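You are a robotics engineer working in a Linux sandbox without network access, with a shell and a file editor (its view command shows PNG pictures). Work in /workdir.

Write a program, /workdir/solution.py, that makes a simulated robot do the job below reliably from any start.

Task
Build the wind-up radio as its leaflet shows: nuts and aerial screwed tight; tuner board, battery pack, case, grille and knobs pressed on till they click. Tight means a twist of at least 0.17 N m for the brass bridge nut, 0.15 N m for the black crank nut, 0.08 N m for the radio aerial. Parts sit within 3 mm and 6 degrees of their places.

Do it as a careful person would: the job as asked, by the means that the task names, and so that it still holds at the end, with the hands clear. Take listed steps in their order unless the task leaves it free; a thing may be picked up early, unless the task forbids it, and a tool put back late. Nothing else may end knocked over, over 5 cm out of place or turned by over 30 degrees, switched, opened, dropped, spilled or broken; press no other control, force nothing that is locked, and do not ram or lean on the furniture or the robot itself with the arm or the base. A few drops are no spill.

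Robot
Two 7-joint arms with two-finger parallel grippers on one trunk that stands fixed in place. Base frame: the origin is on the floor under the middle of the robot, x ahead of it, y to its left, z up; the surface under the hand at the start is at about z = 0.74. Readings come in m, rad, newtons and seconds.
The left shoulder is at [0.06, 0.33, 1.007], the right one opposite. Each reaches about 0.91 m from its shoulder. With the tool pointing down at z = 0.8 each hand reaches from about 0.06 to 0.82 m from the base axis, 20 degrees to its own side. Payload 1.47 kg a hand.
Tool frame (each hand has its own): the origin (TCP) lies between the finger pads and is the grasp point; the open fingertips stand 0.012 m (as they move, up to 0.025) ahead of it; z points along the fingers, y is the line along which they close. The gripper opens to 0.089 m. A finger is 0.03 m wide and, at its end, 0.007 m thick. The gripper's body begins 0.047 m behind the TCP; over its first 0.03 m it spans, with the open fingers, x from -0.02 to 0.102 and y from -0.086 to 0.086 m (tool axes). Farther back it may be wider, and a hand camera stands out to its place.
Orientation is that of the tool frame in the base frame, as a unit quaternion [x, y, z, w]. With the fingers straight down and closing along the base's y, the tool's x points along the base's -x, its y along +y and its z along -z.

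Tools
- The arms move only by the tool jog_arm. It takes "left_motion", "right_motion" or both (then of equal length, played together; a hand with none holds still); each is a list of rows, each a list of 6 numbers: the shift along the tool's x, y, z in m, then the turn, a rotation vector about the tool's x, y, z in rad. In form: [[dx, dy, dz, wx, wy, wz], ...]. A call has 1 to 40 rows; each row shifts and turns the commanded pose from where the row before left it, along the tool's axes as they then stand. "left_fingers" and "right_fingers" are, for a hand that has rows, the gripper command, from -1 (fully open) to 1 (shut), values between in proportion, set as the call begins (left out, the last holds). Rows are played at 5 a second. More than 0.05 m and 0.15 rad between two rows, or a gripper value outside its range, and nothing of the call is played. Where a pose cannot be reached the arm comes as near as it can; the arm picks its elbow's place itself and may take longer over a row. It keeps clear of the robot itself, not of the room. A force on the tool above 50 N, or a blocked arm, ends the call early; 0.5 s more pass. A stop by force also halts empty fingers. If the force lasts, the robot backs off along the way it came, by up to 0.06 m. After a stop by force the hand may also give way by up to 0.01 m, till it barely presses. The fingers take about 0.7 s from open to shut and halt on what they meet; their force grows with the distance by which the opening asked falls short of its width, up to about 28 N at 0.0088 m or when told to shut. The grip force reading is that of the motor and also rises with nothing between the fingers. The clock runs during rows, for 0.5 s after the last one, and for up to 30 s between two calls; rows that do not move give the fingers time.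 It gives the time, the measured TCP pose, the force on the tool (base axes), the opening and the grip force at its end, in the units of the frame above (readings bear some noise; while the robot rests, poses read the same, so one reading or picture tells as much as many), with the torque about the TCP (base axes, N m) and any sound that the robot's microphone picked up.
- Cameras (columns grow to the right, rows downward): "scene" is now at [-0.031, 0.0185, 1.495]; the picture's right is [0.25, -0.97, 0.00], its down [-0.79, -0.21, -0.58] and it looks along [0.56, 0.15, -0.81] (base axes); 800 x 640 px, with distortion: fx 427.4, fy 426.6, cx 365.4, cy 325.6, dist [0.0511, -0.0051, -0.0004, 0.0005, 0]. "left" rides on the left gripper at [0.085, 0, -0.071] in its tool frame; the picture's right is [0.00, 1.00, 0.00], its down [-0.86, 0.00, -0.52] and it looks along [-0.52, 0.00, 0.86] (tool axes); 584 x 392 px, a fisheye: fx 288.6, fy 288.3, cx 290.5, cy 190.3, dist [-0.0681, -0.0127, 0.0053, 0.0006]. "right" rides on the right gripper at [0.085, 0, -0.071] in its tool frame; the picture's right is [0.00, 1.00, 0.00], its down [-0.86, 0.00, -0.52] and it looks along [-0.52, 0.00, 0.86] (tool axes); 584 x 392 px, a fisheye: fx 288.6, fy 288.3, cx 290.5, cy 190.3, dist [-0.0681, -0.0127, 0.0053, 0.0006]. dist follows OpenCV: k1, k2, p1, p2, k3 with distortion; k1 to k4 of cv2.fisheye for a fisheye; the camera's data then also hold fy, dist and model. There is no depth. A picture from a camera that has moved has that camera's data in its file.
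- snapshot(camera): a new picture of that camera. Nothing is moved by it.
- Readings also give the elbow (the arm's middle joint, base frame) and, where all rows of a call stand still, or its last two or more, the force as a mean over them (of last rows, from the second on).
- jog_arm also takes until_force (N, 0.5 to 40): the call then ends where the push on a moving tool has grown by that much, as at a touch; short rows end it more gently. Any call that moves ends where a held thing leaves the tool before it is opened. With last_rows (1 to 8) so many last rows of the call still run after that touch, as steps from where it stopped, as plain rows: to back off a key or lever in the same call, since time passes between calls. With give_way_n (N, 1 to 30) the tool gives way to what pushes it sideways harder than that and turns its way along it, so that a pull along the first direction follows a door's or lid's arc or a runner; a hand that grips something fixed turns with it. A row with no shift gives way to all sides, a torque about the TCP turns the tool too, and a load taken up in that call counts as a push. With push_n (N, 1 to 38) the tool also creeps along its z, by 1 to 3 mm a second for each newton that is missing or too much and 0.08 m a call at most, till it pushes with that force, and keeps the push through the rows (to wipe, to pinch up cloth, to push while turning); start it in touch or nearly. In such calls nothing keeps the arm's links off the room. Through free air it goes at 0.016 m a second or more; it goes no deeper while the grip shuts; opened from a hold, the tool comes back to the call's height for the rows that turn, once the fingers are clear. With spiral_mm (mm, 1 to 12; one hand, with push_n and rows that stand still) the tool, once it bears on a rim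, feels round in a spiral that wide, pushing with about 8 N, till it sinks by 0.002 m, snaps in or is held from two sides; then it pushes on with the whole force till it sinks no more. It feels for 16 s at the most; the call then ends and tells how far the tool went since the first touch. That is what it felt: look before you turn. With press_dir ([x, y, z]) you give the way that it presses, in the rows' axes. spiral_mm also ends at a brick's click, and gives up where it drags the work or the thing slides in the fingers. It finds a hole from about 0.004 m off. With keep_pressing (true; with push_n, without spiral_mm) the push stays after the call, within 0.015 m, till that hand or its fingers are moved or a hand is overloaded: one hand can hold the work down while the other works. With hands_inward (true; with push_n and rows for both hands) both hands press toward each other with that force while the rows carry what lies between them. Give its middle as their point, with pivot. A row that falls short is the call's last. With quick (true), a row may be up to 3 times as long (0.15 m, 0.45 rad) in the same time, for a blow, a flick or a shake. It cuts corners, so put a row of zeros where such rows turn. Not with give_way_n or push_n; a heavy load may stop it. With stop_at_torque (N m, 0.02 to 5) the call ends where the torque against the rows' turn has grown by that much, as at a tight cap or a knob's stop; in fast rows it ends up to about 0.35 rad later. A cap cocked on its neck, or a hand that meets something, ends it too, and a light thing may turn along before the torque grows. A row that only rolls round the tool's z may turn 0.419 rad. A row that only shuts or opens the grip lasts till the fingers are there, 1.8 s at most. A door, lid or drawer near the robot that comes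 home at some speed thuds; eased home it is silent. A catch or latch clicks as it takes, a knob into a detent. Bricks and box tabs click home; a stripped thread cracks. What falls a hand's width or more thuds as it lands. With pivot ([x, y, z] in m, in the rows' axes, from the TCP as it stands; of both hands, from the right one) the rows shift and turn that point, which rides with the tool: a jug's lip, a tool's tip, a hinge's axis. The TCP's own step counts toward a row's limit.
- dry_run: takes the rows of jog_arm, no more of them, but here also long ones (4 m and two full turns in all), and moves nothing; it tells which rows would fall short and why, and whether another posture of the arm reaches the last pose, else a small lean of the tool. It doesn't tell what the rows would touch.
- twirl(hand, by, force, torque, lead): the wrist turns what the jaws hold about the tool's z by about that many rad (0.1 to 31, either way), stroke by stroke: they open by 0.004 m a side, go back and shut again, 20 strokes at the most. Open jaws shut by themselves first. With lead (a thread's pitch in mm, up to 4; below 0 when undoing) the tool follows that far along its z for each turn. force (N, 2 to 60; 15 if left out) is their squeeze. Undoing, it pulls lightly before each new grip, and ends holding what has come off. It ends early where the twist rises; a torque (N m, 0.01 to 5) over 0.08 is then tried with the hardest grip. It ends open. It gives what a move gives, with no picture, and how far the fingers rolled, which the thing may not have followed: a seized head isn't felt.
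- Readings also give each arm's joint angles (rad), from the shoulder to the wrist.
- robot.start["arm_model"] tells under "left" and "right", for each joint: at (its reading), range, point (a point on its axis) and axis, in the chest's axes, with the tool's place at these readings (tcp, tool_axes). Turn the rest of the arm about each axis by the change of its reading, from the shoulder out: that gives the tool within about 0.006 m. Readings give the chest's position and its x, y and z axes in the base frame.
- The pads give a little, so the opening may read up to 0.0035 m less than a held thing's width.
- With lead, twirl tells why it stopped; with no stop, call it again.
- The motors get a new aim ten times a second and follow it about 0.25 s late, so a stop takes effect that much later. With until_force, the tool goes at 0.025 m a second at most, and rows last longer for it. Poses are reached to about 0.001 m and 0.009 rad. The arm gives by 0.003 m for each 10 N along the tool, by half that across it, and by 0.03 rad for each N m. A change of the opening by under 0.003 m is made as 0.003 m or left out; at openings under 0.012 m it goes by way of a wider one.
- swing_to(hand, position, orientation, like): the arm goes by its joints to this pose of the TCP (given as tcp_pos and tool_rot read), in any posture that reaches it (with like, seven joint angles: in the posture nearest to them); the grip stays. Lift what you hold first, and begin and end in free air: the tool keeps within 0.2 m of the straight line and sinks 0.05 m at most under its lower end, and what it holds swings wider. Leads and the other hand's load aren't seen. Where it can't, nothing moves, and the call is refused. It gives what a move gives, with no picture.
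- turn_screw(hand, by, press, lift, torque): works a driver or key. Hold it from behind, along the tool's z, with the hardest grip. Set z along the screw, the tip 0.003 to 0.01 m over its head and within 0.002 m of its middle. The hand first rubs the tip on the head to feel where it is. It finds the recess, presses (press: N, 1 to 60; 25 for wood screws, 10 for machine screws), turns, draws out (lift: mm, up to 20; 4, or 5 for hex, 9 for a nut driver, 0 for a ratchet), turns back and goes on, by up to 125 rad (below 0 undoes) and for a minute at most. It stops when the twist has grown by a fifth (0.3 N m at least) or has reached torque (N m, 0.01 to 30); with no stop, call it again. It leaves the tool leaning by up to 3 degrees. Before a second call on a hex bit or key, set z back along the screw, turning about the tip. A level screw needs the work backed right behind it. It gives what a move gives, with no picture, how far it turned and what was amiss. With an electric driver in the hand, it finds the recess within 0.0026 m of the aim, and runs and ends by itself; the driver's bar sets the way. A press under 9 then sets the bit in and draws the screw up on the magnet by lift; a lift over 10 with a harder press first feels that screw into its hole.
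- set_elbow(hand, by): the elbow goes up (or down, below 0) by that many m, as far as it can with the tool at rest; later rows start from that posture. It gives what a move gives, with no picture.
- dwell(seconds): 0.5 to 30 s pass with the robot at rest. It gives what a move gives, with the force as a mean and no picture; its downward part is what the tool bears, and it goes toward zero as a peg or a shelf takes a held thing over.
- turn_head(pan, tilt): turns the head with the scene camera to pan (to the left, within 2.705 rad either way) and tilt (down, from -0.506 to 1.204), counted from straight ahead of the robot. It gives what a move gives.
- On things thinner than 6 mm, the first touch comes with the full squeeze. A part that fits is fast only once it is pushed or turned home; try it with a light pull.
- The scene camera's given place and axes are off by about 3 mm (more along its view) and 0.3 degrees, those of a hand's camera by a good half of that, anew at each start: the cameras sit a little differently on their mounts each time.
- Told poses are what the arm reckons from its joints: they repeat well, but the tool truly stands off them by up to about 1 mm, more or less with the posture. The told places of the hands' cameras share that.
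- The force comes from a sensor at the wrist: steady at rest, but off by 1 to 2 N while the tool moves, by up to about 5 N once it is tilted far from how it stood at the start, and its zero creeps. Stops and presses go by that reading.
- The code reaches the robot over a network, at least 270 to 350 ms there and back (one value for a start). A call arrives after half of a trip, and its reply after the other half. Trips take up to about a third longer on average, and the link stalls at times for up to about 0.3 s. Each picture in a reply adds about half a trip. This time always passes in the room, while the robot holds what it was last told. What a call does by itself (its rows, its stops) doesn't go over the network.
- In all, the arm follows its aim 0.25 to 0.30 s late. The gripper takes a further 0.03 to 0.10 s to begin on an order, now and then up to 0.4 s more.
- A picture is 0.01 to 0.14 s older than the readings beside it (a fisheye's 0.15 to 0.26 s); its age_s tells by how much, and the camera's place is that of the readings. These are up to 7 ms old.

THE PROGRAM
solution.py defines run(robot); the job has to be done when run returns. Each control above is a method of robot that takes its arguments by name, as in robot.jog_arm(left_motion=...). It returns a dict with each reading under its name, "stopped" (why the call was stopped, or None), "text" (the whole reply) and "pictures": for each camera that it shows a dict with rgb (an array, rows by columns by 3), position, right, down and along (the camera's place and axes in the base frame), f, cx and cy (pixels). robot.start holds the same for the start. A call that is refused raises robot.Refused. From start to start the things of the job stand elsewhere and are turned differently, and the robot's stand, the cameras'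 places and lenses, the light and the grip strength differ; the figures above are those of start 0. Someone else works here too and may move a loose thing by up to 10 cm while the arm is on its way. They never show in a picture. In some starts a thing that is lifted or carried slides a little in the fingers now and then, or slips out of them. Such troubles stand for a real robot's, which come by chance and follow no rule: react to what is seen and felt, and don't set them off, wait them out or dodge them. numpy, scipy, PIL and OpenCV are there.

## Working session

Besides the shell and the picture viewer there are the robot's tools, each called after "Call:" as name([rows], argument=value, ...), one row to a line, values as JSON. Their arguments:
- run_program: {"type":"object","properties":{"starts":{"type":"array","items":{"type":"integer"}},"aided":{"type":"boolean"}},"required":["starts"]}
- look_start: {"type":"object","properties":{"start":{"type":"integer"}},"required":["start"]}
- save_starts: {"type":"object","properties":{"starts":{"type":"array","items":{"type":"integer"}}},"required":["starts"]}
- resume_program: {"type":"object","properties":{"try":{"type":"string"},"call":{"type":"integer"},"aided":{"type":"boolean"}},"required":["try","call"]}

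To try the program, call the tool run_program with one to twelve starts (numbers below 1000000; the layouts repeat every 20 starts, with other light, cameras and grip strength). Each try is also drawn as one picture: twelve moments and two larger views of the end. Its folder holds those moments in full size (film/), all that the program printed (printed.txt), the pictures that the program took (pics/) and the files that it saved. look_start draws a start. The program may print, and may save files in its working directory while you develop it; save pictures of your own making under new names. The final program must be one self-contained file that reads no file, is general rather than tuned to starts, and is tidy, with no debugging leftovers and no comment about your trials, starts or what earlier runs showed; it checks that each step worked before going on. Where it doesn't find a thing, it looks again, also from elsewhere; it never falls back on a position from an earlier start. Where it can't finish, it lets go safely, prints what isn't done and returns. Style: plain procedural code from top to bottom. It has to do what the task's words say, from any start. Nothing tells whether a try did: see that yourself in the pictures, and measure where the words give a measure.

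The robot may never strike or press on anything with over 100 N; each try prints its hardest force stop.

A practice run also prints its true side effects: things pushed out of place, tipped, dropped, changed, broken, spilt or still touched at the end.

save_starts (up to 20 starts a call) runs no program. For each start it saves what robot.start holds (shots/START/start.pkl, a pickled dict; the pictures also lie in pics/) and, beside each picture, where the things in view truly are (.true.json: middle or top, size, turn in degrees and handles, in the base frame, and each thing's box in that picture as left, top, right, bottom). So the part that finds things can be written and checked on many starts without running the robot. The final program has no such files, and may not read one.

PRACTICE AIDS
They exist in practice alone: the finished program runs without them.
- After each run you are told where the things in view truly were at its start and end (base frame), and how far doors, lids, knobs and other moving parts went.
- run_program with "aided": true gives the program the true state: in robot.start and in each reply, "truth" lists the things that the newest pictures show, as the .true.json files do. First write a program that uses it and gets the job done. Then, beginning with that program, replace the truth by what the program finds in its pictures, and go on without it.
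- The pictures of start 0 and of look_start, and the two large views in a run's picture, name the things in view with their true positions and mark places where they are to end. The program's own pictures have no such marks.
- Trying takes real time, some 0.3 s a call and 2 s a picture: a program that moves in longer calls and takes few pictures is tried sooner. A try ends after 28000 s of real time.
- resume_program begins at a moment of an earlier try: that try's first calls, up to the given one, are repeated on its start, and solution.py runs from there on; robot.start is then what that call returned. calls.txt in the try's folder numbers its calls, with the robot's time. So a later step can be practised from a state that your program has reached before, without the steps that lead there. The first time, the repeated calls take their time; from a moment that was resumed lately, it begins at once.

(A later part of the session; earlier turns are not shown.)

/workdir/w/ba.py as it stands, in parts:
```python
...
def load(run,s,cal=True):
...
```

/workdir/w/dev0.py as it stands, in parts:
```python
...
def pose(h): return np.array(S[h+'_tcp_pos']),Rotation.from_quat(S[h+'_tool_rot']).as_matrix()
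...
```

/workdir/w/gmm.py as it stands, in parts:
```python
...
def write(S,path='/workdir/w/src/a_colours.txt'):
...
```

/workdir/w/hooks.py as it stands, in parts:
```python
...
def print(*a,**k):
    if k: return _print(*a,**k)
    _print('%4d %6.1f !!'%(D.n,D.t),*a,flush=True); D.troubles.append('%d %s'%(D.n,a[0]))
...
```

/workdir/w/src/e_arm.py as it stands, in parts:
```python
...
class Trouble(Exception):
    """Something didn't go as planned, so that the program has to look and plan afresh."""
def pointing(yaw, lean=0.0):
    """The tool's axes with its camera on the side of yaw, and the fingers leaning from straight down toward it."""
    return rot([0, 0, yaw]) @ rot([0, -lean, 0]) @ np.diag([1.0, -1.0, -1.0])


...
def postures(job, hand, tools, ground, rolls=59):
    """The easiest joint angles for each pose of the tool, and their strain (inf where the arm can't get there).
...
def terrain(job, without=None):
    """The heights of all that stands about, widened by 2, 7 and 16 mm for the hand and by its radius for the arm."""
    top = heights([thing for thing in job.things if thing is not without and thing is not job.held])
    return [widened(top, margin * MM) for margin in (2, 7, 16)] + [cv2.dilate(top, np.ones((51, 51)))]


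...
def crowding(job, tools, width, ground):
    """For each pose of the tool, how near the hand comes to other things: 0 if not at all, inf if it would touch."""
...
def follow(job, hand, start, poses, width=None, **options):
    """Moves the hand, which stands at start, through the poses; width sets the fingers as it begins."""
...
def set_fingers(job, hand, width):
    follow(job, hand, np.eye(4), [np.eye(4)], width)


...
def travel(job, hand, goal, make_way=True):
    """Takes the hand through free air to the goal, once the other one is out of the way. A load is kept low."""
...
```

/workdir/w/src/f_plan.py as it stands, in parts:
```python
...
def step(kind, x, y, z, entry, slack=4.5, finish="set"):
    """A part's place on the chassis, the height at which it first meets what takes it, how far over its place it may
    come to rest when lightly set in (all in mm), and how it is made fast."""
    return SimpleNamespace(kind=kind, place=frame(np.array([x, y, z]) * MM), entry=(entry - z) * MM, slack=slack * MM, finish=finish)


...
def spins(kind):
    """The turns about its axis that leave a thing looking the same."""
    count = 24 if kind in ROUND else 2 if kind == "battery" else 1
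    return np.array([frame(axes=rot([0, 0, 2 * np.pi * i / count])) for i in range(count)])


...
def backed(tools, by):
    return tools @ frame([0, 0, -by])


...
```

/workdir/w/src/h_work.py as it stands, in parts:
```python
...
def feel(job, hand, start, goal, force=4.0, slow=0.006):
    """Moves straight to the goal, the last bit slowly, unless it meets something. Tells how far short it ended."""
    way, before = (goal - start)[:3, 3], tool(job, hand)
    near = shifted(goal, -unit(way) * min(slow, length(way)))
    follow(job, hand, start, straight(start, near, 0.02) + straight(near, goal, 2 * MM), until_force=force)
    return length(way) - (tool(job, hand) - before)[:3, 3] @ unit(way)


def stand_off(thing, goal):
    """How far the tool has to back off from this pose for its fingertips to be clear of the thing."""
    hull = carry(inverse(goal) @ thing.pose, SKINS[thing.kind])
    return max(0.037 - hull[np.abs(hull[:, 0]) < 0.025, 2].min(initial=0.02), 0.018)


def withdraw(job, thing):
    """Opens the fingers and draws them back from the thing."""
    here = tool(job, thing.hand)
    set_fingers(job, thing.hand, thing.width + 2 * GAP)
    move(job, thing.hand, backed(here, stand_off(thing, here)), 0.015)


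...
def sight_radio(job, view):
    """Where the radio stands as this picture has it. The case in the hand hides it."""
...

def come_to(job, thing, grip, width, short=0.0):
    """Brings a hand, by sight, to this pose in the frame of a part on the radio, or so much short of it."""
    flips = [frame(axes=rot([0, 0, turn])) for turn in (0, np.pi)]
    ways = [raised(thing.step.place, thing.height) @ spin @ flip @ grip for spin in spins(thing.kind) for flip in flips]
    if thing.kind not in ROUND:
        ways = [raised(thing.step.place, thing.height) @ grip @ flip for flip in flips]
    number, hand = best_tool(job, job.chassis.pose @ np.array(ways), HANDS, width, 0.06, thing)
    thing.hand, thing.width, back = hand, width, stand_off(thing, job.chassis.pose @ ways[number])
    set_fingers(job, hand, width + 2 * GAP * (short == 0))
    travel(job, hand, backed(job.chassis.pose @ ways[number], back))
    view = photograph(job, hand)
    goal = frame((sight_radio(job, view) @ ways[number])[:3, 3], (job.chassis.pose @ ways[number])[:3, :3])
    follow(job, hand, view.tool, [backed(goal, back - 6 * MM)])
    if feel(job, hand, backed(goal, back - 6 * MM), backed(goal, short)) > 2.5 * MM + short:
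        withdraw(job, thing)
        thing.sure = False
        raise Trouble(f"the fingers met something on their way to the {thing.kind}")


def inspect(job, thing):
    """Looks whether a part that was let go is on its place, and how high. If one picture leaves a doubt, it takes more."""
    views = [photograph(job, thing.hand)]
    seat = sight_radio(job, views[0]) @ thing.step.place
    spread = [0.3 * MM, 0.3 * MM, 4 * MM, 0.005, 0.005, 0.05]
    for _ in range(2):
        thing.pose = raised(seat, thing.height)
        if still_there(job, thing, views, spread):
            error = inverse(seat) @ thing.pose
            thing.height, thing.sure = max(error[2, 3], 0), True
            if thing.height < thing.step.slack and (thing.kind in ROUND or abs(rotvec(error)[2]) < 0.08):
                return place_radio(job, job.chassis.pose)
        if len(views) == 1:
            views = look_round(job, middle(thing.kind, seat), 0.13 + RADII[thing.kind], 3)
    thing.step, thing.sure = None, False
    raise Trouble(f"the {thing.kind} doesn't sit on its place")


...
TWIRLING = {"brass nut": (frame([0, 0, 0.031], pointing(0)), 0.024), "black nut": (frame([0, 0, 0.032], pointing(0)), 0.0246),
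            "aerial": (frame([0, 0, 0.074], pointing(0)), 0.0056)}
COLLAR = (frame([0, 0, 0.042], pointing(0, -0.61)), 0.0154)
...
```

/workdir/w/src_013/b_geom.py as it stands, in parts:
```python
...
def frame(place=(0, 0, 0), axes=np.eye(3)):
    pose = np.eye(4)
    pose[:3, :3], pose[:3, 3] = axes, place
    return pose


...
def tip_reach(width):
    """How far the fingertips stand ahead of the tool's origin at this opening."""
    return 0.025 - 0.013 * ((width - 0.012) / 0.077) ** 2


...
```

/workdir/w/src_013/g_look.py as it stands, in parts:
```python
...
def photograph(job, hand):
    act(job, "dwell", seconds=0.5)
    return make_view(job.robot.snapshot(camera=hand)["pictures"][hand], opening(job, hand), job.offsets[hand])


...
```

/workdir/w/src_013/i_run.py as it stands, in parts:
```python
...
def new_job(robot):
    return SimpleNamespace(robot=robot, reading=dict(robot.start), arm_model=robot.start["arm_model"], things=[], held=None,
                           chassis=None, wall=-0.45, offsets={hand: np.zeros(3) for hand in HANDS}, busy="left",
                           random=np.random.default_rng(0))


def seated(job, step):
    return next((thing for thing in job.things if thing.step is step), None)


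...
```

```bash
cd /workdir/w; cat src/d_find.py; cat devrun.py hooks.py exp.py build.py
```

```text
# ---------------------------------------------------------------------------------------------------- finding

CELL = 2 * MM
CORNER = np.array([-0.1, -0.9])
GROUND = np.stack(np.meshgrid(np.arange(620), np.arange(1000), indexing="ij"), -1) * CELL + CORNER
FURNISHINGS = ("chassis", "case", "rack", "leaflet")
AERIAL_IN_RACK = frame([0.1, 0.052, 5 * MM])
LEAFLET_LEAN = np.radians(60)
FLAT = np.array([8 * MM, 8 * MM, 0.5 * MM, 1e-4, 1e-4, 0.1])
TWINS = {"chassis": [2], "case": [2], "rack": [2], "bridge": [2], "tuner": [2]}
TELLTALES = {"drum": ["grey", "brass"], "speaker": ["black", "steel"], "dynamo": ["black", "steel", "brass"],
             "aerial": ["black"], "tuner": ["green", "brass"]}
# The ways in which a thing rests on a flat top, as turns in degrees about its x and y.
RESTS = {"dynamo": [(0, 90), (0, 128), (0, 180)], "red gear": [(0, 64), (0, 180)], "drum": [(0, 105)],
         "cream gear": [(0, 46), (0, 125), (0, 180)], "spacer": [(0, 90)], "speaker": [(0, 74), (0, 180)],
         "knob": [(0, 90), (0, 180)], "brass nut": [(0, 90), (0, 180)], "black nut": [(0, 90), (0, 180)],
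         "grille": [(0, 180)], "aerial": [(0, 93)], "crank": [(90, 0), (-90, 0), (0, 160)],
         "tuner": [(109, 0), (-101, 0), (90, 0), (0, 90), (0, -90)], "battery": [(0, 90), (90, 0), (0, 180)], "bridge": [(90, 0)]}


def cells(points):
    index = np.rint((points[..., :2] - CORNER) / CELL).astype(int)
    return np.clip(index[..., 0], 0, GROUND.shape[0] - 1), np.clip(index[..., 1], 0, GROUND.shape[1] - 1)


def shades(view):
    """Brightness, redness and blueness of the view's rays, as logarithms beside those of the bare table near them."""
    rgb = cv2.GaussianBlur(view.rgb, (0, 0), 0.7)[::2, ::2]
    mix = np.array([[1 / 3, 1 / 3, 1 / 3], [1, -1, 0], [0, -1, 1]], np.float32).T
    logs = np.log(rgb + 0.02)[::2, ::2]
    bare = ((view.stuff == STUFFS.index("table")) & (view.depth > 0)).reshape(view.size)[::2, ::2, None]
    table = np.log([0.66, 0.58, 0.44])
    for step, spread in enumerate([*np.linspace([0.3, 0.12, 0.15], [0.2, 0.03, 0.04], 5),
                                   *np.linspace([0.2, 0.03, 0.035], [0.1, 0.025, 0.03], 4)]):
        weight = bare * np.exp(-0.5 * length((logs - table) @ mix / spread) ** 2)[..., None]
        sums = np.concatenate([weight * logs, weight], -1).astype(np.float32)
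        sums = sums.mean((0, 1)) if step < 5 else cv2.GaussianBlur(sums, (0, 0), 31 - 3 * step)
        table = (sums[..., :3] + 0.01 * table) / (sums[..., 3:] + 0.01)
    table = cv2.resize(np.exp(table).astype(np.float32) - 0.02, view.size[::-1])
    return (np.log(rgb / table + 0.12) @ mix).reshape(-1, 3)


def colour_odds(shade):
    """For each shade and each stuff, how well they go together."""
    odds = []
    for rows in COLOURS.values():
        rows = np.array(rows, np.float32) / 100
        spread = rows[:, [4, 5, 5]]
        apart = sum(((shade[:, i, None] - rows[:, i + 1]) / spread[:, i]) ** 2 for i in range(3))
        odds.append((1 + apart / 8) ** -5.5 @ (rows[:, 0] / spread.prod(1)))
    return np.stack(odds, 1) + 1


def blank(view, rays, spread):
    view.depth[cv2.dilate(np.uint8(rays).reshape(view.size), np.ones((spread, spread))).ravel() > 0] = 0


def paint(view, kind, pose):
    """Notes in the view which of its rays this thing accounts for. The leaflet's pictures count for nothing."""
    if kind == "leaflet":
        blank(view, np.isfinite(cast_at(SHAPES[kind], pose, view.eye, view.lines)[0]), 9)
        foot = (view.eye[:2] + view.lines[:, :2] * view.depth[:, None] - pose[:2, 3]) @ unit(pose[:2, :2].T).T
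        return blank(view, (np.abs(foot[:, 0]) < 0.225) & (foot[:, 1] > -0.075) & (view.stuff == STUFFS.index("table")), 3)
    way = middle(kind, pose) - view.eye
    cone = np.sqrt(1 - (RADII[kind] / length(way)) ** 2) if length(way) > RADII[kind] else -1
    rays = np.flatnonzero((view.lines @ unit(way) > cone) & (view.depth > 0))
    distance, stuff = cast_at(SHAPES[kind], pose, view.eye, view.lines[rays])
    front = distance < view.depth[rays]
    view.depth[rays[front]] = distance[front]
    view.stuff[rays[front]] = stuff[front]


def study(view, table, things):
    """Casts a ray through every second pixel, and notes what is known to lie there and what the colour says."""
    places = np.stack(np.meshgrid(np.arange(0.0, view.rgb.shape[1], 2), np.arange(0.0, view.rgb.shape[0], 2)), -1)
    view.size, places = places.shape[:2], places.reshape(-1, 2)
    view.lines = sight_lines(view, places).astype(np.float32)
    view.depth = (TABLE - 5 * MM - view.eye[2]) / np.minimum(view.lines[:, 2], -0.01)
    on_table = table[cells(view.eye + view.lines * view.depth[:, None])]
    view.stuff = np.where(on_table, STUFFS.index("table"), STUFFS.index("room"))
    view.depth[~on_table] = 1
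    view.depth[~in_picture(view, places)] = 0
    for screen in view.screens:
        blank(view, np.isfinite(cast_at(*screen, view.eye, view.lines)[0]), 3)
    for thing in things:
        paint(view, thing.kind, thing.pose)
    shade = shades(view)
    steepness = cv2.morphologyEx(shade.reshape(*view.size, 3), cv2.MORPH_GRADIENT, cv2.getStructuringElement(1, (3, 3)))
    view.odds, view.purity = colour_odds(shade), 0.2 + 0.8 / (1 + (length(steepness).ravel() / 0.35) ** 2)


def gains(view, rays=slice(None), stuffs=slice(None)):
    """How much better each stuff would explain these rays' colours than what is known to lie there, or anything.

    Steel may mirror any colour, so little speaks against it."""
    odds = view.odds[rays]
    others = np.take_along_axis(odds, view.stuff[rays, None], 1) + 0.5 * odds.mean(1, keepdims=True)
    least = np.float32([-0.5 if stuff == "steel" else -2.5 for stuff in STUFFS])
    return np.clip(np.log(odds[:, stuffs] / others), least[stuffs], 2.5)


def from_above(views, values, height):
    """The mean of the views' values (one for each ray) over every second cell of the ground."""
    total = weight = 1e-9
    for view, value in zip(views, values):
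        if getattr(view, "height", None) != height:
            points = np.insert(GROUND[::2, ::2], 2, TABLE + height, -1)
            view.height, view.ground = height, pixels(view, points) / 2
            view.nearness = in_picture(view, 2 * view.ground) / length(points - view.eye) ** 4
        seen = (view.depth > 0).astype(np.float32)
        both = sample(np.stack([seen * value, seen], 1).reshape(*view.size, 2).astype(np.float32), view.ground)
        total, weight = total + both[..., 0] * view.nearness, weight + both[..., 1] * view.nearness
    return total / (weight + 1)


def find_table(views):
    """The cells of the ground that the table top covers."""
    for view in views:
        study(view, (GROUND[..., 0] > 0.25) & (length(GROUND) < 0.9), [])
    likeness = [np.log(view.odds[:, STUFFS.index("table")] / view.odds[:, STUFFS.index("room")]) for view in views]
    top = cv2.morphologyEx(np.uint8(from_above(views, likeness, 0) > 1), cv2.MORPH_OPEN, np.ones((7, 7)))
    outline = max(cv2.findContours(top, cv2.RETR_EXTERNAL, cv2.CHAIN_APPROX_NONE)[0], key=cv2.contourArea)
    return cv2.fillConvexPoly(np.zeros(GROUND.shape[:2], np.uint8), 2 * cv2.convexHull(outline), 1) > 0


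def open_ground(table, leaflet):
    """Where on the ground loose things are looked for: not at the table's far edges, nor behind the leaflet."""
    rows, columns = np.nonzero(table)
    allowed = np.zeros_like(table)
    allowed[max(rows.min() - 10, 0):rows.max() - 30, columns.min() + 12:columns.max() - 30] = True
    if leaflet:
        across, along = np.moveaxis((GROUND - leaflet.pose[:2, 3]) @ unit(leaflet.pose[:2, :2].T).T, -1, 0)
        allowed &= (np.abs(across) > 0.225 + np.maximum(along, 0) / 2) | (along < -0.085)
    return allowed


def likely_places(kind, views, allowed, count):
    """The places on the ground where most unexplained colour of this kind of thing shows."""
    stuffs = [STUFFS.index(stuff) for stuff in TELLTALES.get(kind, [STUFFS[int(SHAPES[kind][0, 7])]])]
    votes = from_above(views, [np.maximum(gains(view, stuffs=stuffs).max(1), -0.1) * view.purity * (
        (view.stuff != STUFFS.index("room")) | (kind == "tuner")) for view in views], 0.018)
    reach = np.sort(np.ptp(HULLS[kind], axis=0))[1] / (6 * CELL)
    votes = cv2.GaussianBlur(votes, (0, 0), reach) - cv2.GaussianBlur(np.maximum(votes, 0), (0, 0), 2.5 * reach)
    votes *= allowed[::2, ::2]
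    votes[votes < widened(votes, max(2 * reach, 5) * CELL)] = 0
    best = np.argsort(-votes.ravel())[:count]
    return GROUND[::2, ::2].reshape(-1, 2)[best[votes.ravel()[best] > max(votes.max() / (2 * count), 0)]]


def evidence(views, centre, radius, count):
    """About count rays that pass near the centre: their starts, directions, depths, gains and the areas they stand for."""
    bundles = []
    for view in views:
        way = centre - view.eye
        rays = np.flatnonzero(view.lines @ unit(way) > length(way) / np.hypot(length(way), 1.1 * radius))
        seen = np.sum(view.depth[rays] > 0) * (2 * length(way) / view.focus[0] / radius) ** 2 / np.pi
        bundles.append((min(seen, 1) ** 2 / length(way), view, rays[view.depth[rays] > 0], length(way)))
    bundles = [bundle for bundle in sorted(bundles, key=lambda bundle: -bundle[0])[:4] if len(bundle[2])]
    columns = []
    for _, view, rays, distance in bundles:
        some = np.random.default_rng(0).permutation(rays)[:count // len(bundles)]
        area = (2 * distance / view.focus[0]) ** 2 * len(rays) / len(some) / len(bundles)
        columns.append((np.tile(view.eye, (len(some), 1)), view.lines[some], view.depth[some], gains(view, some),
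                        area * view.purity[some]))
    return [np.concatenate(column).astype(np.float32) for column in zip(*columns)]


def merits(kind, poses, rays):
    """For each pose, the gain summed over the area that the thing would cover, and that area."""
    if not rays:
        return np.zeros(len(poses)), np.zeros(len(poses))
    starts, directions, depths, gain, areas = rays
    poses = poses.astype(np.float32)
    distance, stuff = cast(SHAPES[kind], (starts - poses[:, None, :3, 3]) @ poses[:, :3, :3], directions @ poses[:, :3, :3])
    covered = (distance < depths + 3 * MM) * areas
    return (covered * gain[np.arange(len(gain)), stuff]).sum(1), covered.sum(1)


def rests(kind):
    return rot(np.radians([(x, y, 0) for x, y in [(0, 0), *RESTS.get(kind, [])]]))


def attitudes(kind):
    """A spread of the ways in which this kind of thing may lie."""
    if kind == "leaflet":
        return np.array([rot([0, 0, yaw - np.pi / 2]) @ rot([LEAFLET_LEAN, 0, 0]) for yaw in np.linspace(-0.4, 0.4, 9)])
    return np.array([rot([0, 0, yaw]) @ rest for rest in rests(kind) for yaw in np.linspace(
        0, 2 * np.pi, 4 if kind in ROUND and abs(rest[2, 2]) > 0.99 else 16, endpoint=False)])


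def poses_at(kind, axes, places):
    """Poses with these axes, and with the middle over and the lowest point as high as these places."""
    hull = HULLS[kind] - MIDDLES[kind]
    poses = np.tile(np.eye(4), (len(axes), 1, 1))
    poses[:, :3, :3] = axes
    poses[:, :3, 3] = places - axes @ MIDDLES[kind] - np.outer((axes[:, 2] @ hull.T).min(1), UP)
    return poses


def search(kind, views, place):
    """The few poses that suit the colours best for a thing that lies about here, by trial and selection."""
    random = np.random.default_rng(1)
    slim = np.ptp(HULLS[kind], axis=0).max() > 0.06
    rays = evidence(views, place + UP * min(RADII[kind], 0.03) * 0.6, (1.5 if slim else 1.3) * RADII[kind] + 6 * MM,
                    2000 if slim else 700)
    axes = attitudes(kind)
    places = place + axes @ MIDDLES[kind] * [1, 1, 0] * (kind == "tuner")
    loose = kind not in FURNISHINGS
    for size, keep in zip((1, 0.8, 0.6, 0.45, 0.3, 0.2, 0.12), (32, 16, 10, 6, 4, 3, 3)):
        brood = (len(axes), max((150 if loose else 70) // len(axes), 3))
        scatter = size * random.normal(size=(6, *brood)) * (np.arange(brood[1]) > 0)
        scatter[[2, 3, 4]] *= loose * (size < 1) * (random.random(brood) < 0.5)
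        moves = scatter[:3].transpose(1, 2, 0) * [0.25 * RADII[kind], 0.25 * RADII[kind], 6 * MM]
        turns = scatter[3:].transpose(1, 2, 0) * [0.3, 0.3, 0.25]
        axes = (rot(turns.reshape(-1, 3)).reshape(*brood, 3, 3) @ axes[:, None]).reshape(-1, 3, 3)
        places = (places[:, None] + moves).reshape(-1, 3)
        merit = merits(kind, poses_at(kind, axes, places), rays)[0].reshape(brood)
        best = (merit.argmax(1) + np.arange(brood[0]) * brood[1])[np.argsort(-merit.max(1))[:keep]]
        axes, places = axes[best], places[best]
    return poses_at(kind, axes, places), merit.max()


def heights(things, margin=0):
    """How high each cell of the ground is built up."""
    top = np.full(GROUND.shape[:2], TABLE, np.float32)
    for thing in things:
        (left, right), (low, high) = cells(np.percentile(carry(thing.pose, HULLS[thing.kind]), [0, 100], axis=0))
        patch = np.s_[max(left - 1, 0):right + 2, max(low - 1, 0):high + 2]
        drop = cast_at(SHAPES[thing.kind], thing.pose, np.insert(GROUND[patch], 2, 1.5, -1), -UP)[0]
        top[patch] = np.maximum(top[patch], 1.5 - drop)
        points = carry(thing.pose, HULLS[thing.kind])
        np.maximum.at(top, cells(points), points[:, 2].astype(np.float32))
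    return widened(top, margin)


def widened(field, margin):
    size = 2 * int(round(margin / CELL)) + 1
    return cv2.dilate(field, cv2.getStructuringElement(cv2.MORPH_ELLIPSE, (size, size)))


def settled(kind, pose, floors):
    """The pose tipped into the nearest ways of resting, each set on the nearest floor."""
    ups = rests(kind)[:, 2]
    if kind in ROUND:
        ups = ups @ rot([0, 0, np.arctan2(pose[2, 1], pose[2, 0]) + np.pi]).T
    poses = []
    for up in ups[sorted({0, *np.argsort(-ups @ pose[2, :3])[:2]})]:
        axis = np.cross(pose[:3, :3] @ up, UP) + 1e-9 * pose[:3, 0] * [1, 1, 0]
        angle = np.arctan2(length(axis), up @ pose[2, :3])
        if angle < 1.2 or up[2] > 0.99:
            level = turned(pose, unit(axis) * angle, middle(kind, pose))
            poses.append(raised(level, min(np.subtract(floors, bottom(kind, level)), key=abs)))
    return poses


def screens_near(kind, pose, others):
    """The solids and poses of those other things that may hide part of this one."""
    return [(SHAPES[other.kind], other.pose) for other in others
            if length(middle(other.kind, other.pose) - middle(kind, pose)) < RADII[other.kind] + RADII[kind] + 0.05]


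def refine(kind, pose, views, others):
    """Fits a roughly known pose to the edges, and settles it on a floor where that fits as well.

    Gives the thing, with its merit and the share of its edges that were found."""
    centre = middle(kind, pose)
    rays = evidence(views, centre, RADII[kind] + 5 * MM, 4000)
    views = sorted((view for view in views if in_picture(view, pixels(view, centre))),
                   key=lambda view: length(view.eye - centre))[:5]
    screens = screens_near(kind, pose, others)
    starts = [pose] + [turned(pose, np.pi * pose[:3, axis], centre) for axis in TWINS.get(kind, [])]
    if kind == "leaflet" or not views:
        tries = [(pose, 0.5 * bool(kind == "leaflet"), 1)]
    elif kind in FURNISHINGS:
        tries = [(*fit(SHAPES[kind], start, views, FLAT, screens, reaches=(12, 8, 6, 4, 3, 2)), 1) for start in starts]
    else:
        tries = []
        for start in starts:
            tries.append((*fit(SHAPES[kind], start, views, np.array([5 * MM] * 3 + [0.2] * 3), screens), 1))
            for level in settled(kind, tries[-1][0], floors_at(kind, centre, others)):
                tries.append((*fit(SHAPES[kind], level, views, FLAT, screens, reaches=(6, 4, 3, 2, 2)),
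                              1.3 if tilt(level) < 0.01 else 1.15))
    poses, shares, bonus = map(np.array, zip(*tries))
    gain, area = merits(kind, poses, rays)
    merit = (gain + 5 * area * (shares - 0.35)) * bonus
    best = merit.argmax()
    return SimpleNamespace(kind=kind, pose=poses[best], merit=merit[best], share=shares[best],
                           colour=gain[best] / (area[best] + 1e-9), step=None, sure=False)


def floors_at(kind, place, others):
    """The heights on which a thing may rest about here: the table, the radio, or the rack's top, rails or holes.

    The tuner may also lie on its side with its board hanging over the table's edge."""
    for under in sorted((other for other in others if other.kind in ("rack", "chassis", "case")), key=lambda other: other.kind):
        _, _, _, _, top, *halves, _ = SHAPES[under.kind][0]
        if kind not in FURNISHINGS and (np.abs((place[:2] - under.pose[:2, 3]) @ under.pose[:2, :2]) < halves).all():
            steps = {"bridge": [0, 11.7], "speaker": [0, -9.3], "aerial": [0, -9.3]} if under.kind == "rack" else {}
            return under.pose[2, 3] + top + MM * np.array(steps.get(kind, [0]))
    return [TABLE, TABLE - 12.3 * MM] if kind == "tuner" else [TABLE]


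def offers(kind, views, allowed, others, count):
    """What the views offer as a thing of this kind at so many of its likeliest places."""
    trials = [search(kind, views, np.append(place, floor)) for place in likely_places(kind, views, allowed, count)
              for floor in floors_at(kind, place, others)]
    least = max([merit for _, merit in trials] + [0]) / 4 - 2e-5
    return [refine(kind, poses[0], views, others) for poses, merit in trials if merit > least]


def colour(thing, views):
    """How well the colours speak for the thing, given what is already known to lie there."""
    gain, area = merits(thing.kind, thing.pose[None], evidence(views, middle(thing.kind, thing.pose), RADII[thing.kind], 3000))
    return gain[0] / (area[0] + 1e-9)


def overlap(thing, other):
    """Whether two things would be well inside each other."""
    if length(middle(thing.kind, thing.pose) - middle(other.kind, other.pose)) > RADII[thing.kind] + RADII[other.kind]:
        return False
    return any(np.mean(clearance(SHAPES[outer.kind], carry(inverse(outer.pose) @ inner.pose, HULLS[inner.kind])) < -MM) > 0.06
               or clearance(SHAPES[outer.kind], carry(inverse(outer.pose), middle(inner.kind, inner.pose))) < -MM
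               for inner, outer in ((thing, other), (other, thing)))


def identify(kinds, views, allowed, things, count, hints=()):
    """Adds to the things those of these kinds that the views show. Where two claim one place, the better fit has it.

    hints are kinds and poses that are worth a try. Gives the kinds that are still missing."""
    kinds = list(kinds)
    claims = [claim for kind in dict.fromkeys(kinds) for claim in offers(kind, views, allowed, things, count)]
    claims += [refine(kind, pose, views, things) for kind, pose in hints if kind in kinds]
    for claim in sorted(claims, key=lambda claim: -claim.merit):
        if (claim.kind in kinds and credible(claim) and colour(claim, views) > min(claim.colour / 2, claim.colour) - 0.1
                and not any(overlap(claim, other) for other in things if other.kind not in FURNISHINGS and not other.step)):
            kinds.remove(claim.kind)
            things.append(claim)
            for view in views:
                paint(view, claim.kind, claim.pose)
    return kinds


def credible(thing, margin=0.0):
    """Whether enough of a thing's colours and edges were seen. Wood and steel show few of either."""
    least = {"rack": 2.4, "aerial": 2.4, "dynamo": 2.6}.get(thing.kind, 3.3)
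    return thing.share > 0.2 and thing.colour + 5 * thing.share > least + margin
import os
os.environ['OMP_NUM_THREADS']=os.environ['OPENBLAS_NUM_THREADS']='1'
import sys,traceback
exec(compile(open('/workdir/w/lib.py').read(),'lib','exec'))
cv2.setNumThreads(1)
REAL=sys.stdout
D=SimpleNamespace(n=0,t=0,views=0,job=None,cpu=0,last=None)
def log(*a): print('%4d %6.1f'%(D.n,D.t),*a,flush=True)
def say(*a): log('##',*a); print(*a,file=REAL,flush=True)
class Proxy:
    def __init__(s,r): s.r=r; s.start=r.start; s.Refused=r.Refused
    def __getattr__(s,name):
        def call(**k):
            try: r=getattr(s.r,name)(**k)
            except s.r.Refused as e: D.n+=1; log('REFUSED',name,e); raise
            if name=='dry_run':
                D.n+=1
                if 'short' in r['text']: log(' . dry_run',r['text'][:200].replace('\n',' '))
                return r
            D.n+=1; D.t=r.get('t',D.t); D.last=r
            h=k.get('hand') or ('left' if 'left_motion' in k else 'right' if 'right_motion' in k else None)
            ex=[l for l in r['text'].split('\n') if l.strip() and not l.startswith(('left_','right_','t:','chest','head pan')) and 'joints allow' not in l]
            ex=[l.replace("the force on the tool changed by as much as was asked; the commanded pose now lies on the row's line, as far along as the tool got",'touch') for l in ex]
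            if name not in('snapshot','dwell'):
                a={x:(len(y) if 'motion' in x else np.round(y,3)) for x,y in k.items() if x not in('hand','position','orientation','like')}
                log(' .',name,h,' '.join(f'{x.replace(h+"_","") if h else x}={y}' for x,y in a.items()),*([(np.array(r[h+'_tcp_pos'])*1e3).round(1),'F',r[h+'_force'],'Tz',r[h+'_ft_torque'][2],'w%.1f'%(r[h+'_grip_width']*1e3)] if h else []),' | '.join(ex)[:400])
            return r
        return call
def dump(job,name):
    pickle.dump((D.n,{k:v for k,v in vars(job).items() if k not in('robot',)}|{'reading':{k:v for k,v in job.reading.items() if k!='pictures'}}),open(name+'.pkl','wb')); log('saved',name)
def restore(robot,path):
    n,d=pickle.load(open(path,'rb')); job=SimpleNamespace(**d); job.robot=robot; D.n=n
    for t in job.things:
        if t.step: t.step=next(s for s in STEPS if s.kind==t.step.kind and np.allclose(s.place[:2,3],t.step.place[:2,3],atol=.002))
    return job
def wrap(name,before=None,after=None):
    f=globals()[name]
    def g(*a,**k):
        c=before(*a,**k) if before else None
        try: r=f(*a,**k)
        except Trouble as e:
            if after: after(c,e,*a,**k)
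            raise
        if after: after(c,r,*a,**k)
        return r
    globals()[name]=g
def keep(view,tag,**info):
    D.views+=1; v={k:x for k,x in vars(view).items() if k in('axes','tool','eye','dist','focus','centre','width','screens')}; v['rgb']=(view.rgb*255).round().astype(np.uint8)
    os.makedirs('v',exist_ok=True); pickle.dump((v,info),open(f'v/{D.n:04d}_{tag}.pkl','wb'))
def brief(t): return '%s%s tilt%.0f c%.1f s%.2f%s'%(t.kind,(middle(t.kind,t.pose)*1e3).round(),np.degrees(tilt(t.pose)),t.colour,t.share,'' if t.sure else '?')
def diff(a,b): e=inverse(a)@b; return '%s %s'%((e[:3,3]*1e3).round(1),np.degrees(rotvec(e)).round(1))
def lean(T): return round(np.degrees(np.arctan2(T[2,0],-T[2,2])))
def gdesc(kind,n):
    g=grips(kind); P=g.poses[n]; w=g.widths[n]; tip=carry(P,[0,0,tip_reach(w)])*1e3
    return 'w%.0f th%.0f tip%s'%(w*1e3,np.degrees(np.arctan2(P[2,0],-P[2,2])),tip.round())
exec(compile(open('/workdir/w/hooks.py').read(),'hooks','exec'))
def run(robot):
    sys.stdout=open('log.txt','w')
    try:
        exec(compile(open('/workdir/w/exp.py').read(),'exp','exec'),globals()); experiment(Proxy(robot))
    except BaseException: say(traceback.format_exc()[-900:])
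    finally: log('cpu %.0f'%time.process_time()); sys.stdout=REAL
def _plan(c,r,job,t,st,*a):
    if isinstance(r,Trouble): return log('plan failed',brief(t))
    h,n,P,L=r; G=grips(t.kind).poses[n]; log('plan',brief(t),h,gdesc(t.kind,n),'pick',lean(P@G),*(['put',lean(L@G),'tilt%.0f'%np.degrees(tilt(L)),L[:2,3]] if L is not None else []),'%.0fs'%(time.process_time()-c))
wrap('plan',lambda *a:time.process_time(),_plan)
def _conf(c,r,job,t,vs,*a):
    log('still',r,brief(t),((middle(t.kind,t.pose)-middle(t.kind,c))*1e3).round(1))
    for i,v in enumerate(vs): keep(v,('seat' if t.step else 'pick')+str(i),kind=t.kind,before=c,after=t.pose)
wrap('still_there',lambda job,t,*a:t.pose,_conf)
def _load(c,r,job,v): t=job.held; log('load',t.kind,'%.2f'%t.share,t.scores,((carry(t.in_hand,MIDDLES[t.kind])-carry(c,MIDDLES[t.kind]))*1e3).round(1),np.degrees(rotvec(t.in_hand@inverse(c))).round(1)); v.load=(t.kind,c,t.in_hand)
wrap('sight_load',lambda job,v:job.held.in_hand,_load)
def _radio(c,r,job,v,*a): log('radio','%.2f'%job.chassis.share,diff(c,r) if not isinstance(r,Trouble) else r); keep(v,'radio',solids=assembly(job),before=c,after=r,load=getattr(v,'load',None))
wrap('sight_radio',lambda job,v,*a:job.chassis.pose,_radio)
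def _rec(c,r,job,views,*a):
    log('recognised',*[brief(t)+';' for t in job.things[c:]],'missing',missing(job))
    for i,v in enumerate(views): keep(v,f'look{i}',things=[(t.kind,t.pose) for t in job.things],new=c)
wrap('recognise',lambda job,*a:len(job.things),_rec)
wrap('examine',lambda job,p,r:log('examine',p,r))
wrap('height_over',None,lambda c,r,*a:log('height %.1f'%(r*1e3)))
def _co(job,st): i=[s is st for s in STEPS].index(True); dump(job,f's{i}'); log('====',i,st.kind); return D.t
wrap('carry_out',_co,lambda c,r,job,st:log('==== end',st.kind,r,'%.0fs'%(D.t-c)))
wrap('find_radio',lambda job:log('find_radio'))
wrap('tighten',lambda job,t:log('tighten'),lambda c,r,*a:log('tighten ->',r))
_print=print
def print(*a,**k):
    if k: return _print(*a,**k)
    _print('%4d %6.1f !!'%(D.n,D.t),*a,flush=True); D.troubles.append('%d %s'%(D.n,a[0]))
D.troubles=[]
def experiment(robot):
    job=new_job(robot)
    if take_stock(job):
        for step in STEPS:
            if not carry_out(job,step): break
    dump(job,'end'); leave(job)
    say('undone',[s.kind for s in STEPS if not is_done(job,s)],'troubles',D.troubles[:12])
import glob
open('/workdir/solution.py','w').write(''.join(open(f).read() for f in sorted(glob.glob('/workdir/w/src/*.py'))))
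```

```bash
cd /workdir/runs; ls | tail -12; grep -n "==== 7" -A75 013_start9/log.txt | cut -c1-260 | head -120
```

```text
012_start17
012_start19
012_start3
012_start5
012_start7
012_start9
013_start1
013_start12
013_start14
013_start3
013_start5
013_start9
217: 195  348.0 ==== 7 brass nut
218- 195  348.0 plan brass nut[326. -60. 747.] tilt0 c2.0 s0.74 left w24 th0 tip[0. 0. 2.] pick 0 0s
219- 196  350.4  . jog_arm left motion=1 fingers=0.234 [ 200.4  600.6 1120.1] F [-0.1, 0.7, 0.5] Tz -0.01 w33.9 
220- 197  352.2  . jog_arm right motion=4 [478.2 127.7 934.9] F [0.3, 0.2, 0.4] Tz 0.0 w35.7 
221- 198  355.9  . swing_to right  [ 330.  -310.5 1379.9] F [0.9, -0.7, 0.8] Tz 0.07 w35.7 
222- 199  359.1  . swing_to left  [418.7  50.9 968.9] F [0.0, 0.6, 0.8] Tz -0.01 w33.9 
223- 200  360.5  . swing_to left  [325.8 -60.4 935.3] F [0.1, 0.3, 0.4] Tz -0.01 w33.9 
224- 202  362.9  . jog_arm left motion=6 [326.4 -60.2 791.2] F [0.1, 0.6, 0.9] Tz -0.01 w33.9 
225- 204  364.2 still True brass nut[327. -61. 747.] tilt0 c2.3 s0.48 [ 0.6 -1.   0. ]
226- 205  365.9  . jog_arm left motion=1 [327.2 -61.  786.1] F [-0.2, 0.8, 0.4] Tz 0.0 w33.9 
227- 206  367.9  . jog_arm left motion=4 until_force=5.0 [327.5 -61.1 767.7] F [0.1, 0.6, 0.6] Tz -0.01 w33.9 
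228- 207  369.2  . jog_arm left motion=1 fingers=1.0 [327.6 -61.1 767.8] F [0.2, 0.5, 1.0] Tz -0.01 w24.9 
229- 208  370.7  . jog_arm left motion=3 [327.3 -61.9 792.4] F [0.1, 0.8, 0.0] Tz -0.01 w24.9 
230- 210  375.0  . jog_arm left motion=14 [481.  212.6 859.2] F [0.2, 0.4, 0.1] Tz 0.0 w24.9 
231- 212  376.3 load brass nut 0.60 [4.71 4.75 4.75] [-0.4  0.  -0.1] [0.  0.1 0. ]
232- 212  376.3 radio 0.58 [0.4 0.1 0.1] [-0.  0.  0.]
233- 213  378.7  . jog_arm left motion=2 [482.  212.9 836.4] F [-0.2, 0.4, 0.1] Tz 0.01 w24.9 
234- 213  378.7 height 16.0
235- 214  380.4  . jog_arm left motion=4 until_force=4.0 [481.3 212.8 826.9] F [0.2, 0.4, 0.7] Tz 0.01 w24.9 stopped in row 3 (left hand): touch
236- 214  380.4 height 6.5
237- 214  380.4 height 6.5
238- 215  426.9  . twirl left by=25 lead=1.0 torque=0.204 force=15 [481.6 213.3 824.1] F [0.0, 0.7, 0.5] Tz 0.0 w0.0 fingers rolled: 1.047 | strokes: 1 | stopped: the grip shut on nothing
239- 215  426.9 tighten
240- 216  429.0  . jog_arm left motion=4 [481.9 213.6 824.4] F [0.3, 0.7, 0.6] Tz -0.01 w0.0 
241- 217  430.1  . jog_arm left motion=1 fingers=1.0 [481.9 213.5 824.3] F [0.2, 0.6, 0.5] Tz -0.01 w0.0 
242- 218  431.6  . jog_arm left motion=1 fingers=0.234 [480.8 214.3 823.3] F [-1.8, 2.1, -0.1] Tz 0.02 w33.6 
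243- 219  432.9  . jog_arm left motion=2 [482.6 213.2 845.2] F [0.4, 0.5, 0.4] Tz 0.0 w33.9 
244- 219  432.9 tighten -> the fingers didn't close on the brass nut as they should
245- 219  432.9 !! brass nut: the fingers didn't close on the brass nut as they should
246- 220  434.4  . jog_arm left motion=1 fingers=-1.0 [482.7 213.1 845.2] F [0.4, 0.4, 0.2] Tz 0.0 w88.8 
247- 222  436.9  . jog_arm left motion=6 [475.7 203.2 864.6] F [0.0, 0.8, 0.5] Tz 0.02 w88.8 
248- 226  440.0 radio 0.15 the radio isn't where it was
249- 226  440.0 !! brass nut: the radio isn't where it was
250- 226  440.0 find_radio
251- 228  443.2  . jog_arm left motion=5 [494.6 206.6 983.4] F [0.0, 0.4, 0.5] Tz 0.01 w88.8 
252- 231  447.6  . swing_to left  [372.8  -4.3 953.3] F [0.5, 0.6, 0.4] Tz 0.01 w88.8 
253- 234  453.2  . swing_to left  [531.7  71.3 983.1] F [0.5, 0.9, 0.6] Tz 0.04 w88.8 
254- 237  460.4  . swing_to left  [489.9 216.2 924.5] F [0.4, 0.6, 0.6] Tz -0.01 w88.8 
255- 239  462.4  . jog_arm left motion=4 [489.4 217.5 857. ] F [0.2, 0.5, 0.5] Tz -0.01 w88.8 
256- 243  465.6 radio 0.57 [ 0.2 -0.2  0.2] [-0. -0.  0.]
257- 243  465.6 still True brass nut[517. 201. 807.] tilt0 c2.3 s0.45? [-0.  -0.1  6.6]
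258- 244  468.1  . jog_arm left motion=1 fingers=0.234 [489.4 217.5 857. ] F [0.3, 0.6, 0.4] Tz -0.01 w33.6 
259- 245  469.4  . jog_arm left motion=2 [489.1 217.3 936.6] F [0.3, 0.5, 0.9] Tz -0.01 w33.6 
260- 246  472.4  . swing_to left  [517.5 201.2 935.2] F [0.2, 0.4, 0.2] Tz 0.0 w33.6 
261- 248  474.6  . jog_arm left motion=5 [516.8 200.2 850.6] F [0.4, 0.7, 0.5] Tz 0.0 w33.6 
262- 250  475.9 radio 0.65 [ 0.2 -0.2  0.1] [-0.   0.  -0.1]
263- 251  477.7  . jog_arm left motion=1 [517.7 200.2 845.3] F [0.1, 0.6, 0.8] Tz 0.0 w33.6 
264- 252  479.5  . jog_arm left motion=4 until_force=4.0 [517.7 200.1 831.2] F [0.4, 0.5, 0.5] Tz 0.01 w33.6 
265- 253  541.6  . twirl left by=25 lead=1.0 torque=0.204 force=15 [518.2 201.7 829.1] F [0.2, 0.6, 0.3] Tz 0.0 w37.5 fingers rolled: 17.279 | strokes: 7
266- 254  602.8  . twirl left by=25 lead=1.0 torque=0.204 force=15 [518.  200.9 828.5] F [0.1, 0.8, 0.6] Tz 0.0 w37.5 fingers rolled: 15.708 | strokes: 6
267- 255  634.4  . twirl left by=25 lead=1.0 torque=0.204 force=15 [518.3 201.3 826.2] F [-0.1, 0.7, 0.5] Tz 0.0 w0.0 fingers rolled: 0.0 | strokes: 0 | stopped: the grip shut on nothing
268- 255  634.4 tighten
269- 256  636.1  . jog_arm left motion=4 [518.3 201.4 826.1] F [0.1, 1.0, 0.6] Tz 0.0 w0.0 
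270- 257  637.1  . jog_arm left motion=1 fingers=1.0 [518.3 201.4 826.1] F [0.2, 1.0, 0.4] Tz 0.0 w0.0 
271- 258  638.6  . jog_arm left motion=1 fingers=0.234 [517.9 202.7 825.2] F [-0.8, 3.3, -0.5] Tz 0.05 w33.6 
272- 259  639.9  . jog_arm left motion=2 [518.5 200.6 845. ] F [-0.1, 0.9, 0.2] Tz 0.0 w33.9 
273- 259  639.9 tighten -> the fingers didn't close on the brass nut as they should
274- 259  639.9 !! brass nut: the fingers didn't close on the brass nut as they should
275- 260  641.4  . jog_arm left motion=1 fingers=-1.0 [518.7 200.2 845.3] F [0.0, 0.9, 0.5] Tz 0.0 w88.8 
276- 262  644.0  . jog_arm left motion=7 [500.9 172.4 857.3] F [0.9, 0.8, 1.1] Tz 0.0 w88.8 
277- 266  647.1 radio 0.14 the radio isn't where it was
278- 266  647.1 !! brass nut: the radio isn't where it was
279- 266  647.1 find_radio
280- 267  649.5  . jog_arm left motion=2 [500.7 172.7 923.8] F [0.0, 0.9, 0.6] Tz -0.01 w88.8 
281- 268  650.9  . swing_to left  [ 476.   137.5 1004.5] F [0.2, 1.1, 0.6] Tz -0.01 w88.8 
282- 271  656.9  . swing_to left  [415.5  31.8 982.9] F [0.2, 0.7, 0.7] Tz 0.0 w88.8 
283- 274  661.2  . swing_to left  [550.1  67.7 982.7] F [0.1, 1.4, 0.4] Tz 0.05 w88.8 
284- 277  667.6  . swing_to left  [538.6 192.7 926.5] F [0.3, 0.8, 0.5] Tz 0.03 w88.8 
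285- 279  669.6  . jog_arm left motion=4 [538.5 191.9 863.8] F [0.3, 1.0, 0.5] Tz 0.03 w88.8 
286- 283  672.8 radio 0.54 [0.6 0.2 0.1] [-0. -0.  0.]
287- 283  672.8 still True brass nut[544. 182. 801.] tilt0 c0.6 s0.78? [ 0.1 -0.1  0.7]
288- 284  675.3  . jog_arm left motion=1 fingers=0.234 [538.3 191.6 863.8] F [0.0, 0.8, 0.7] Tz 0.02 w34.5 
289- 286  677.8  . jog_arm left motion=6 [544.8 182.1 846. ] F [0.1, 0.7, 0.8] Tz 0.01 w34.5 
290- 288  679.2 radio 0.62 [-0.1 -0.2  0.3] [-0.1 -0.  -0.1]
291- 289  681.0  . jog_arm left motion=1 [544.9 182.1 838.9] F [-0.2, 0.9, 0.7] Tz 0.0 w34.5 
292- 290  682.9  . jog_arm left motion=4 until_force=4.0 [545.4 182.3 824.6] F [-0.1, 0.7, 0.8] Tz 0.01 w34.5 
```

```bash
cd /workdir/w; cat lib.py; sed -i 's/chassis=None, wall=-0.45,/chassis=None, clicked=False, wall=-0.45,/' src/i_run.py
python3 - <<'E'
import re
s=open('/workdir/w/src/h_work.py').read()
old=s[s.index('def come_to('):s.index('def inspect(')]
new='''def come_to(job, thing, hand, way, width, short=0.0):
    """Brings the hand, by sight, to this pose in the chassis' frame, at a part on the radio, or so much short of it."""
    thing.hand, thing.width, back = hand, width, stand_off(thing, job.chassis.pose @ way)
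    set_fingers(job, hand, width + 2 * GAP * (short == 0))
    travel(job, hand, backed(job.chassis.pose @ way, back))
    view = photograph(job, hand)
    goal = frame((sight_radio(job, view) @ way)[:3, 3], (job.chassis.pose @ way)[:3, :3])
    follow(job, hand, view.tool, [backed(goal, back - 6 * MM)])
    if feel(job, hand, backed(goal, back - 6 * MM), backed(goal, short)) > 2.5 * MM + short:
        withdraw(job, thing)
        thing.sure = False
        raise Trouble(f"the fingers met something on their way to the {thing.kind}")
    return goal


'''
s=s.replace(old,new)
s+='''

def best_arc(job, thing, grip, width):
    """For turning a part on the radio by this grip: the hand, its middle pose in the chassis' frame, and how far it
    may turn to either side."""
    ways, ground, arcs = thing.step.place @ spins(thing.kind) @ grip, terrain(job, thing), []
    room = crowding(job, job.chassis.pose @ ways, width, ground)
    for hand in HANDS:
        joints, strain = postures(job, hand, job.chassis.pose @ ways, ground)
        leap = np.abs(joints - np.roll(joints, 1, 0)).max(1) > 0.9
        cost = np.where(leap, np.inf, room + strain) + 0.5 * (hand != job.busy)
        for half in range(1, 7):
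            worst = np.max([np.roll(cost, by) for by in range(-half, half + 1)], 0) + 6 / half
            arcs.append((worst.min(), hand, ways[worst.argmin()], half * np.pi / 12))
    cost, *arc = min(arcs, key=lambda arc: arc[0])
    if np.isinf(cost):
        raise Trouble(f"no hand has room to turn the {thing.kind}")
    return arc
'''
open('/workdir/w/src/h_work.py','w').write(s)
E
cat > t31.py <<'E'
exec(open('/workdir/w/lib.py').read())
import sys
def loadjob(p):
    n,d=pickle.load(open(p,'rb')); job=SimpleNamespace(**d)
    for t in job.things:
        if t.step: t.step=next(s for s in STEPS if s.kind==t.step.kind and np.allclose(s.place[:2,3],t.step.place[:2,3],atol=.002))
    return job
for run in ['013_start9','013_start5','013_start14','013_start1']:
    for k,nxt,g in [(7,'s8',(frame([0,0,0.005+tip_reach(.024)],pointing(0)),.024)),(8,'s9',(frame([0,0,0.005+tip_reach(.024)],pointing(0)),.024)),(17,'s18',TWIRLING['aerial']),(17,'s18',COLLAR),(18,'end',TWIRLING['black nut'])]:
        job=loadjob(f'/workdir/runs/{run}/{nxt}.pkl'); t=seated(job,STEPS[k])
        if t is None: print(run,k,'none'); continue
        ways=t.step.place@spins(t.kind)@g[0]; room=crowding(job,job.chassis.pose@ways,g[1],terrain(job,t))
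        try: h,w,half=best_arc(job,t,*g); print(run,k,h,'yaw',round(np.degrees(np.arctan2(w[1,0],w[0,0]))),'half',round(np.degrees(half)),''.join('X' if np.isinf(r) else str(int(r*5)) for r in room))
        except Trouble as e: print(run,k,e)
E
python3 t31.py
```

```text
import glob,sys,os,pickle,json,time
for _f in sorted(glob.glob('/workdir/w/src/*.py')): exec(compile(open(_f).read(),_f,'exec'))
from PIL import Image
from geo import sheet
np.set_printoptions(precision=2,suppress=True,linewidth=170)
def shotview(x,off=np.zeros(3),own=True):
    v=make_view(x['pic'],x['w'],off); v.told=frame(*x['tool']); v.tag=x['tag']; v.name=x['name']; v.hand=x.get('hand'); v.width=x['w']; return v
def truth(s):
    return json.load(open(f'/workdir/shots/{s%20}/pics/000_scene.true.json'))['things']
KIND={'radio chassis':'chassis','spring drum':'drum','cream gear':'cream gear','red gear':'red gear','small dynamo':'dynamo','white spacer':'spacer','blue gear bridge':'bridge','small loudspeaker':'speaker','yellow crank':'crank','brass bridge nut':'brass nut','tuner board':'tuner','green battery pack':'battery','teal radio case':'case','speaker grille':'grille'}
def truepose(t):
    k=KIND[t['name']]; R=rot([0,0,np.radians(t['yaw'])]); return k,frame(np.array(t['centre'])-R@MIDDLES[k],R)
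def overlay(v,items,z=3,pad=12,gamma=.7,crop=True,size=None):
    im=(255*np.clip(v.rgb,0,1)**gamma).astype(np.uint8); P=[]
    for solids,pose in items:
        pts,_=edges(solids,.0015,carry(inverse(pose),v.eye)); pts=carry(pose,pts)
        pts=pts[unhidden(v,pts,[(solids,pose)])]; P.append(pixels(v,pts))
    P=np.concatenate(P) if P else np.zeros((0,2)); x0=y0=0
    if crop and len(P):
        c=(P.min(0)+P.max(0))/2; h=(P.max(0)-P.min(0))/2+pad
        if size: h=h.max()*np.ones(2); z=size/2/h[0]
        x0,y0=c-h; W,H=(2*h*z).astype(int)
    else: W,H=int(im.shape[1]*z),int(im.shape[0]*z)
    im=cv2.warpAffine(im,np.array([[z,0,-x0*z],[0,z,-y0*z]],float),(int(W),int(H)),flags=cv2.INTER_CUBIC)
    for p in P: cv2.circle(im,(int((p[0]-x0)*z*16),int((p[1]-y0)*z*16)),12,(255,0,255),-1,cv2.LINE_AA,4)
    return im
013_start9 7 left yaw 0 half 45 1148XXXXX4151148XXXXX415
013_start9 8 right yaw -150 half 90 511151155555511151155555
013_start9 17 right yaw 120 half 90 000000000000000000000000
013_start9 17 right yaw 75 half 60 00000000000XXX3000000000
013_start9 18 left yaw 60 half 75 111111111151111111111151
013_start5 7 left yaw 180 half 45 5158XXXXX8515158XXXXX851
013_start5 8 left yaw -90 half 75 511111111111511111111111
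013_start5 17 left yaw -120 half 90 000000000000000000000000
013_start5 17 left yaw -45 half 90 00000000000XXX3000000000
013_start5 18 left yaw -15 half 60 111151511111111151511111
013_start14 7 left yaw 180 half 30 1118XXXXX8111118XXXXX811
013_start14 8 left yaw 90 half 90 151111155555151111155555
013_start14 17 right yaw 120 half 90 000000000000000000000000
013_start14 17 right yaw -75 half 45 00000000000XXX3000000000
013_start14 18 left yaw 180 half 60 111111151111111111151111
013_start1 7 left yaw 0 half 30 1118XXXXX8111118XXXXX811
013_start1 8 left yaw 60 half 60 111111111515111111111515
013_start1 17 right yaw 90 half 90 000000000000000000000000
013_start1 17 right yaw 15 half 45 00000000000XXX3000000000
013_start1 18 left yaw 15 half 90 111115111511111115111511
```

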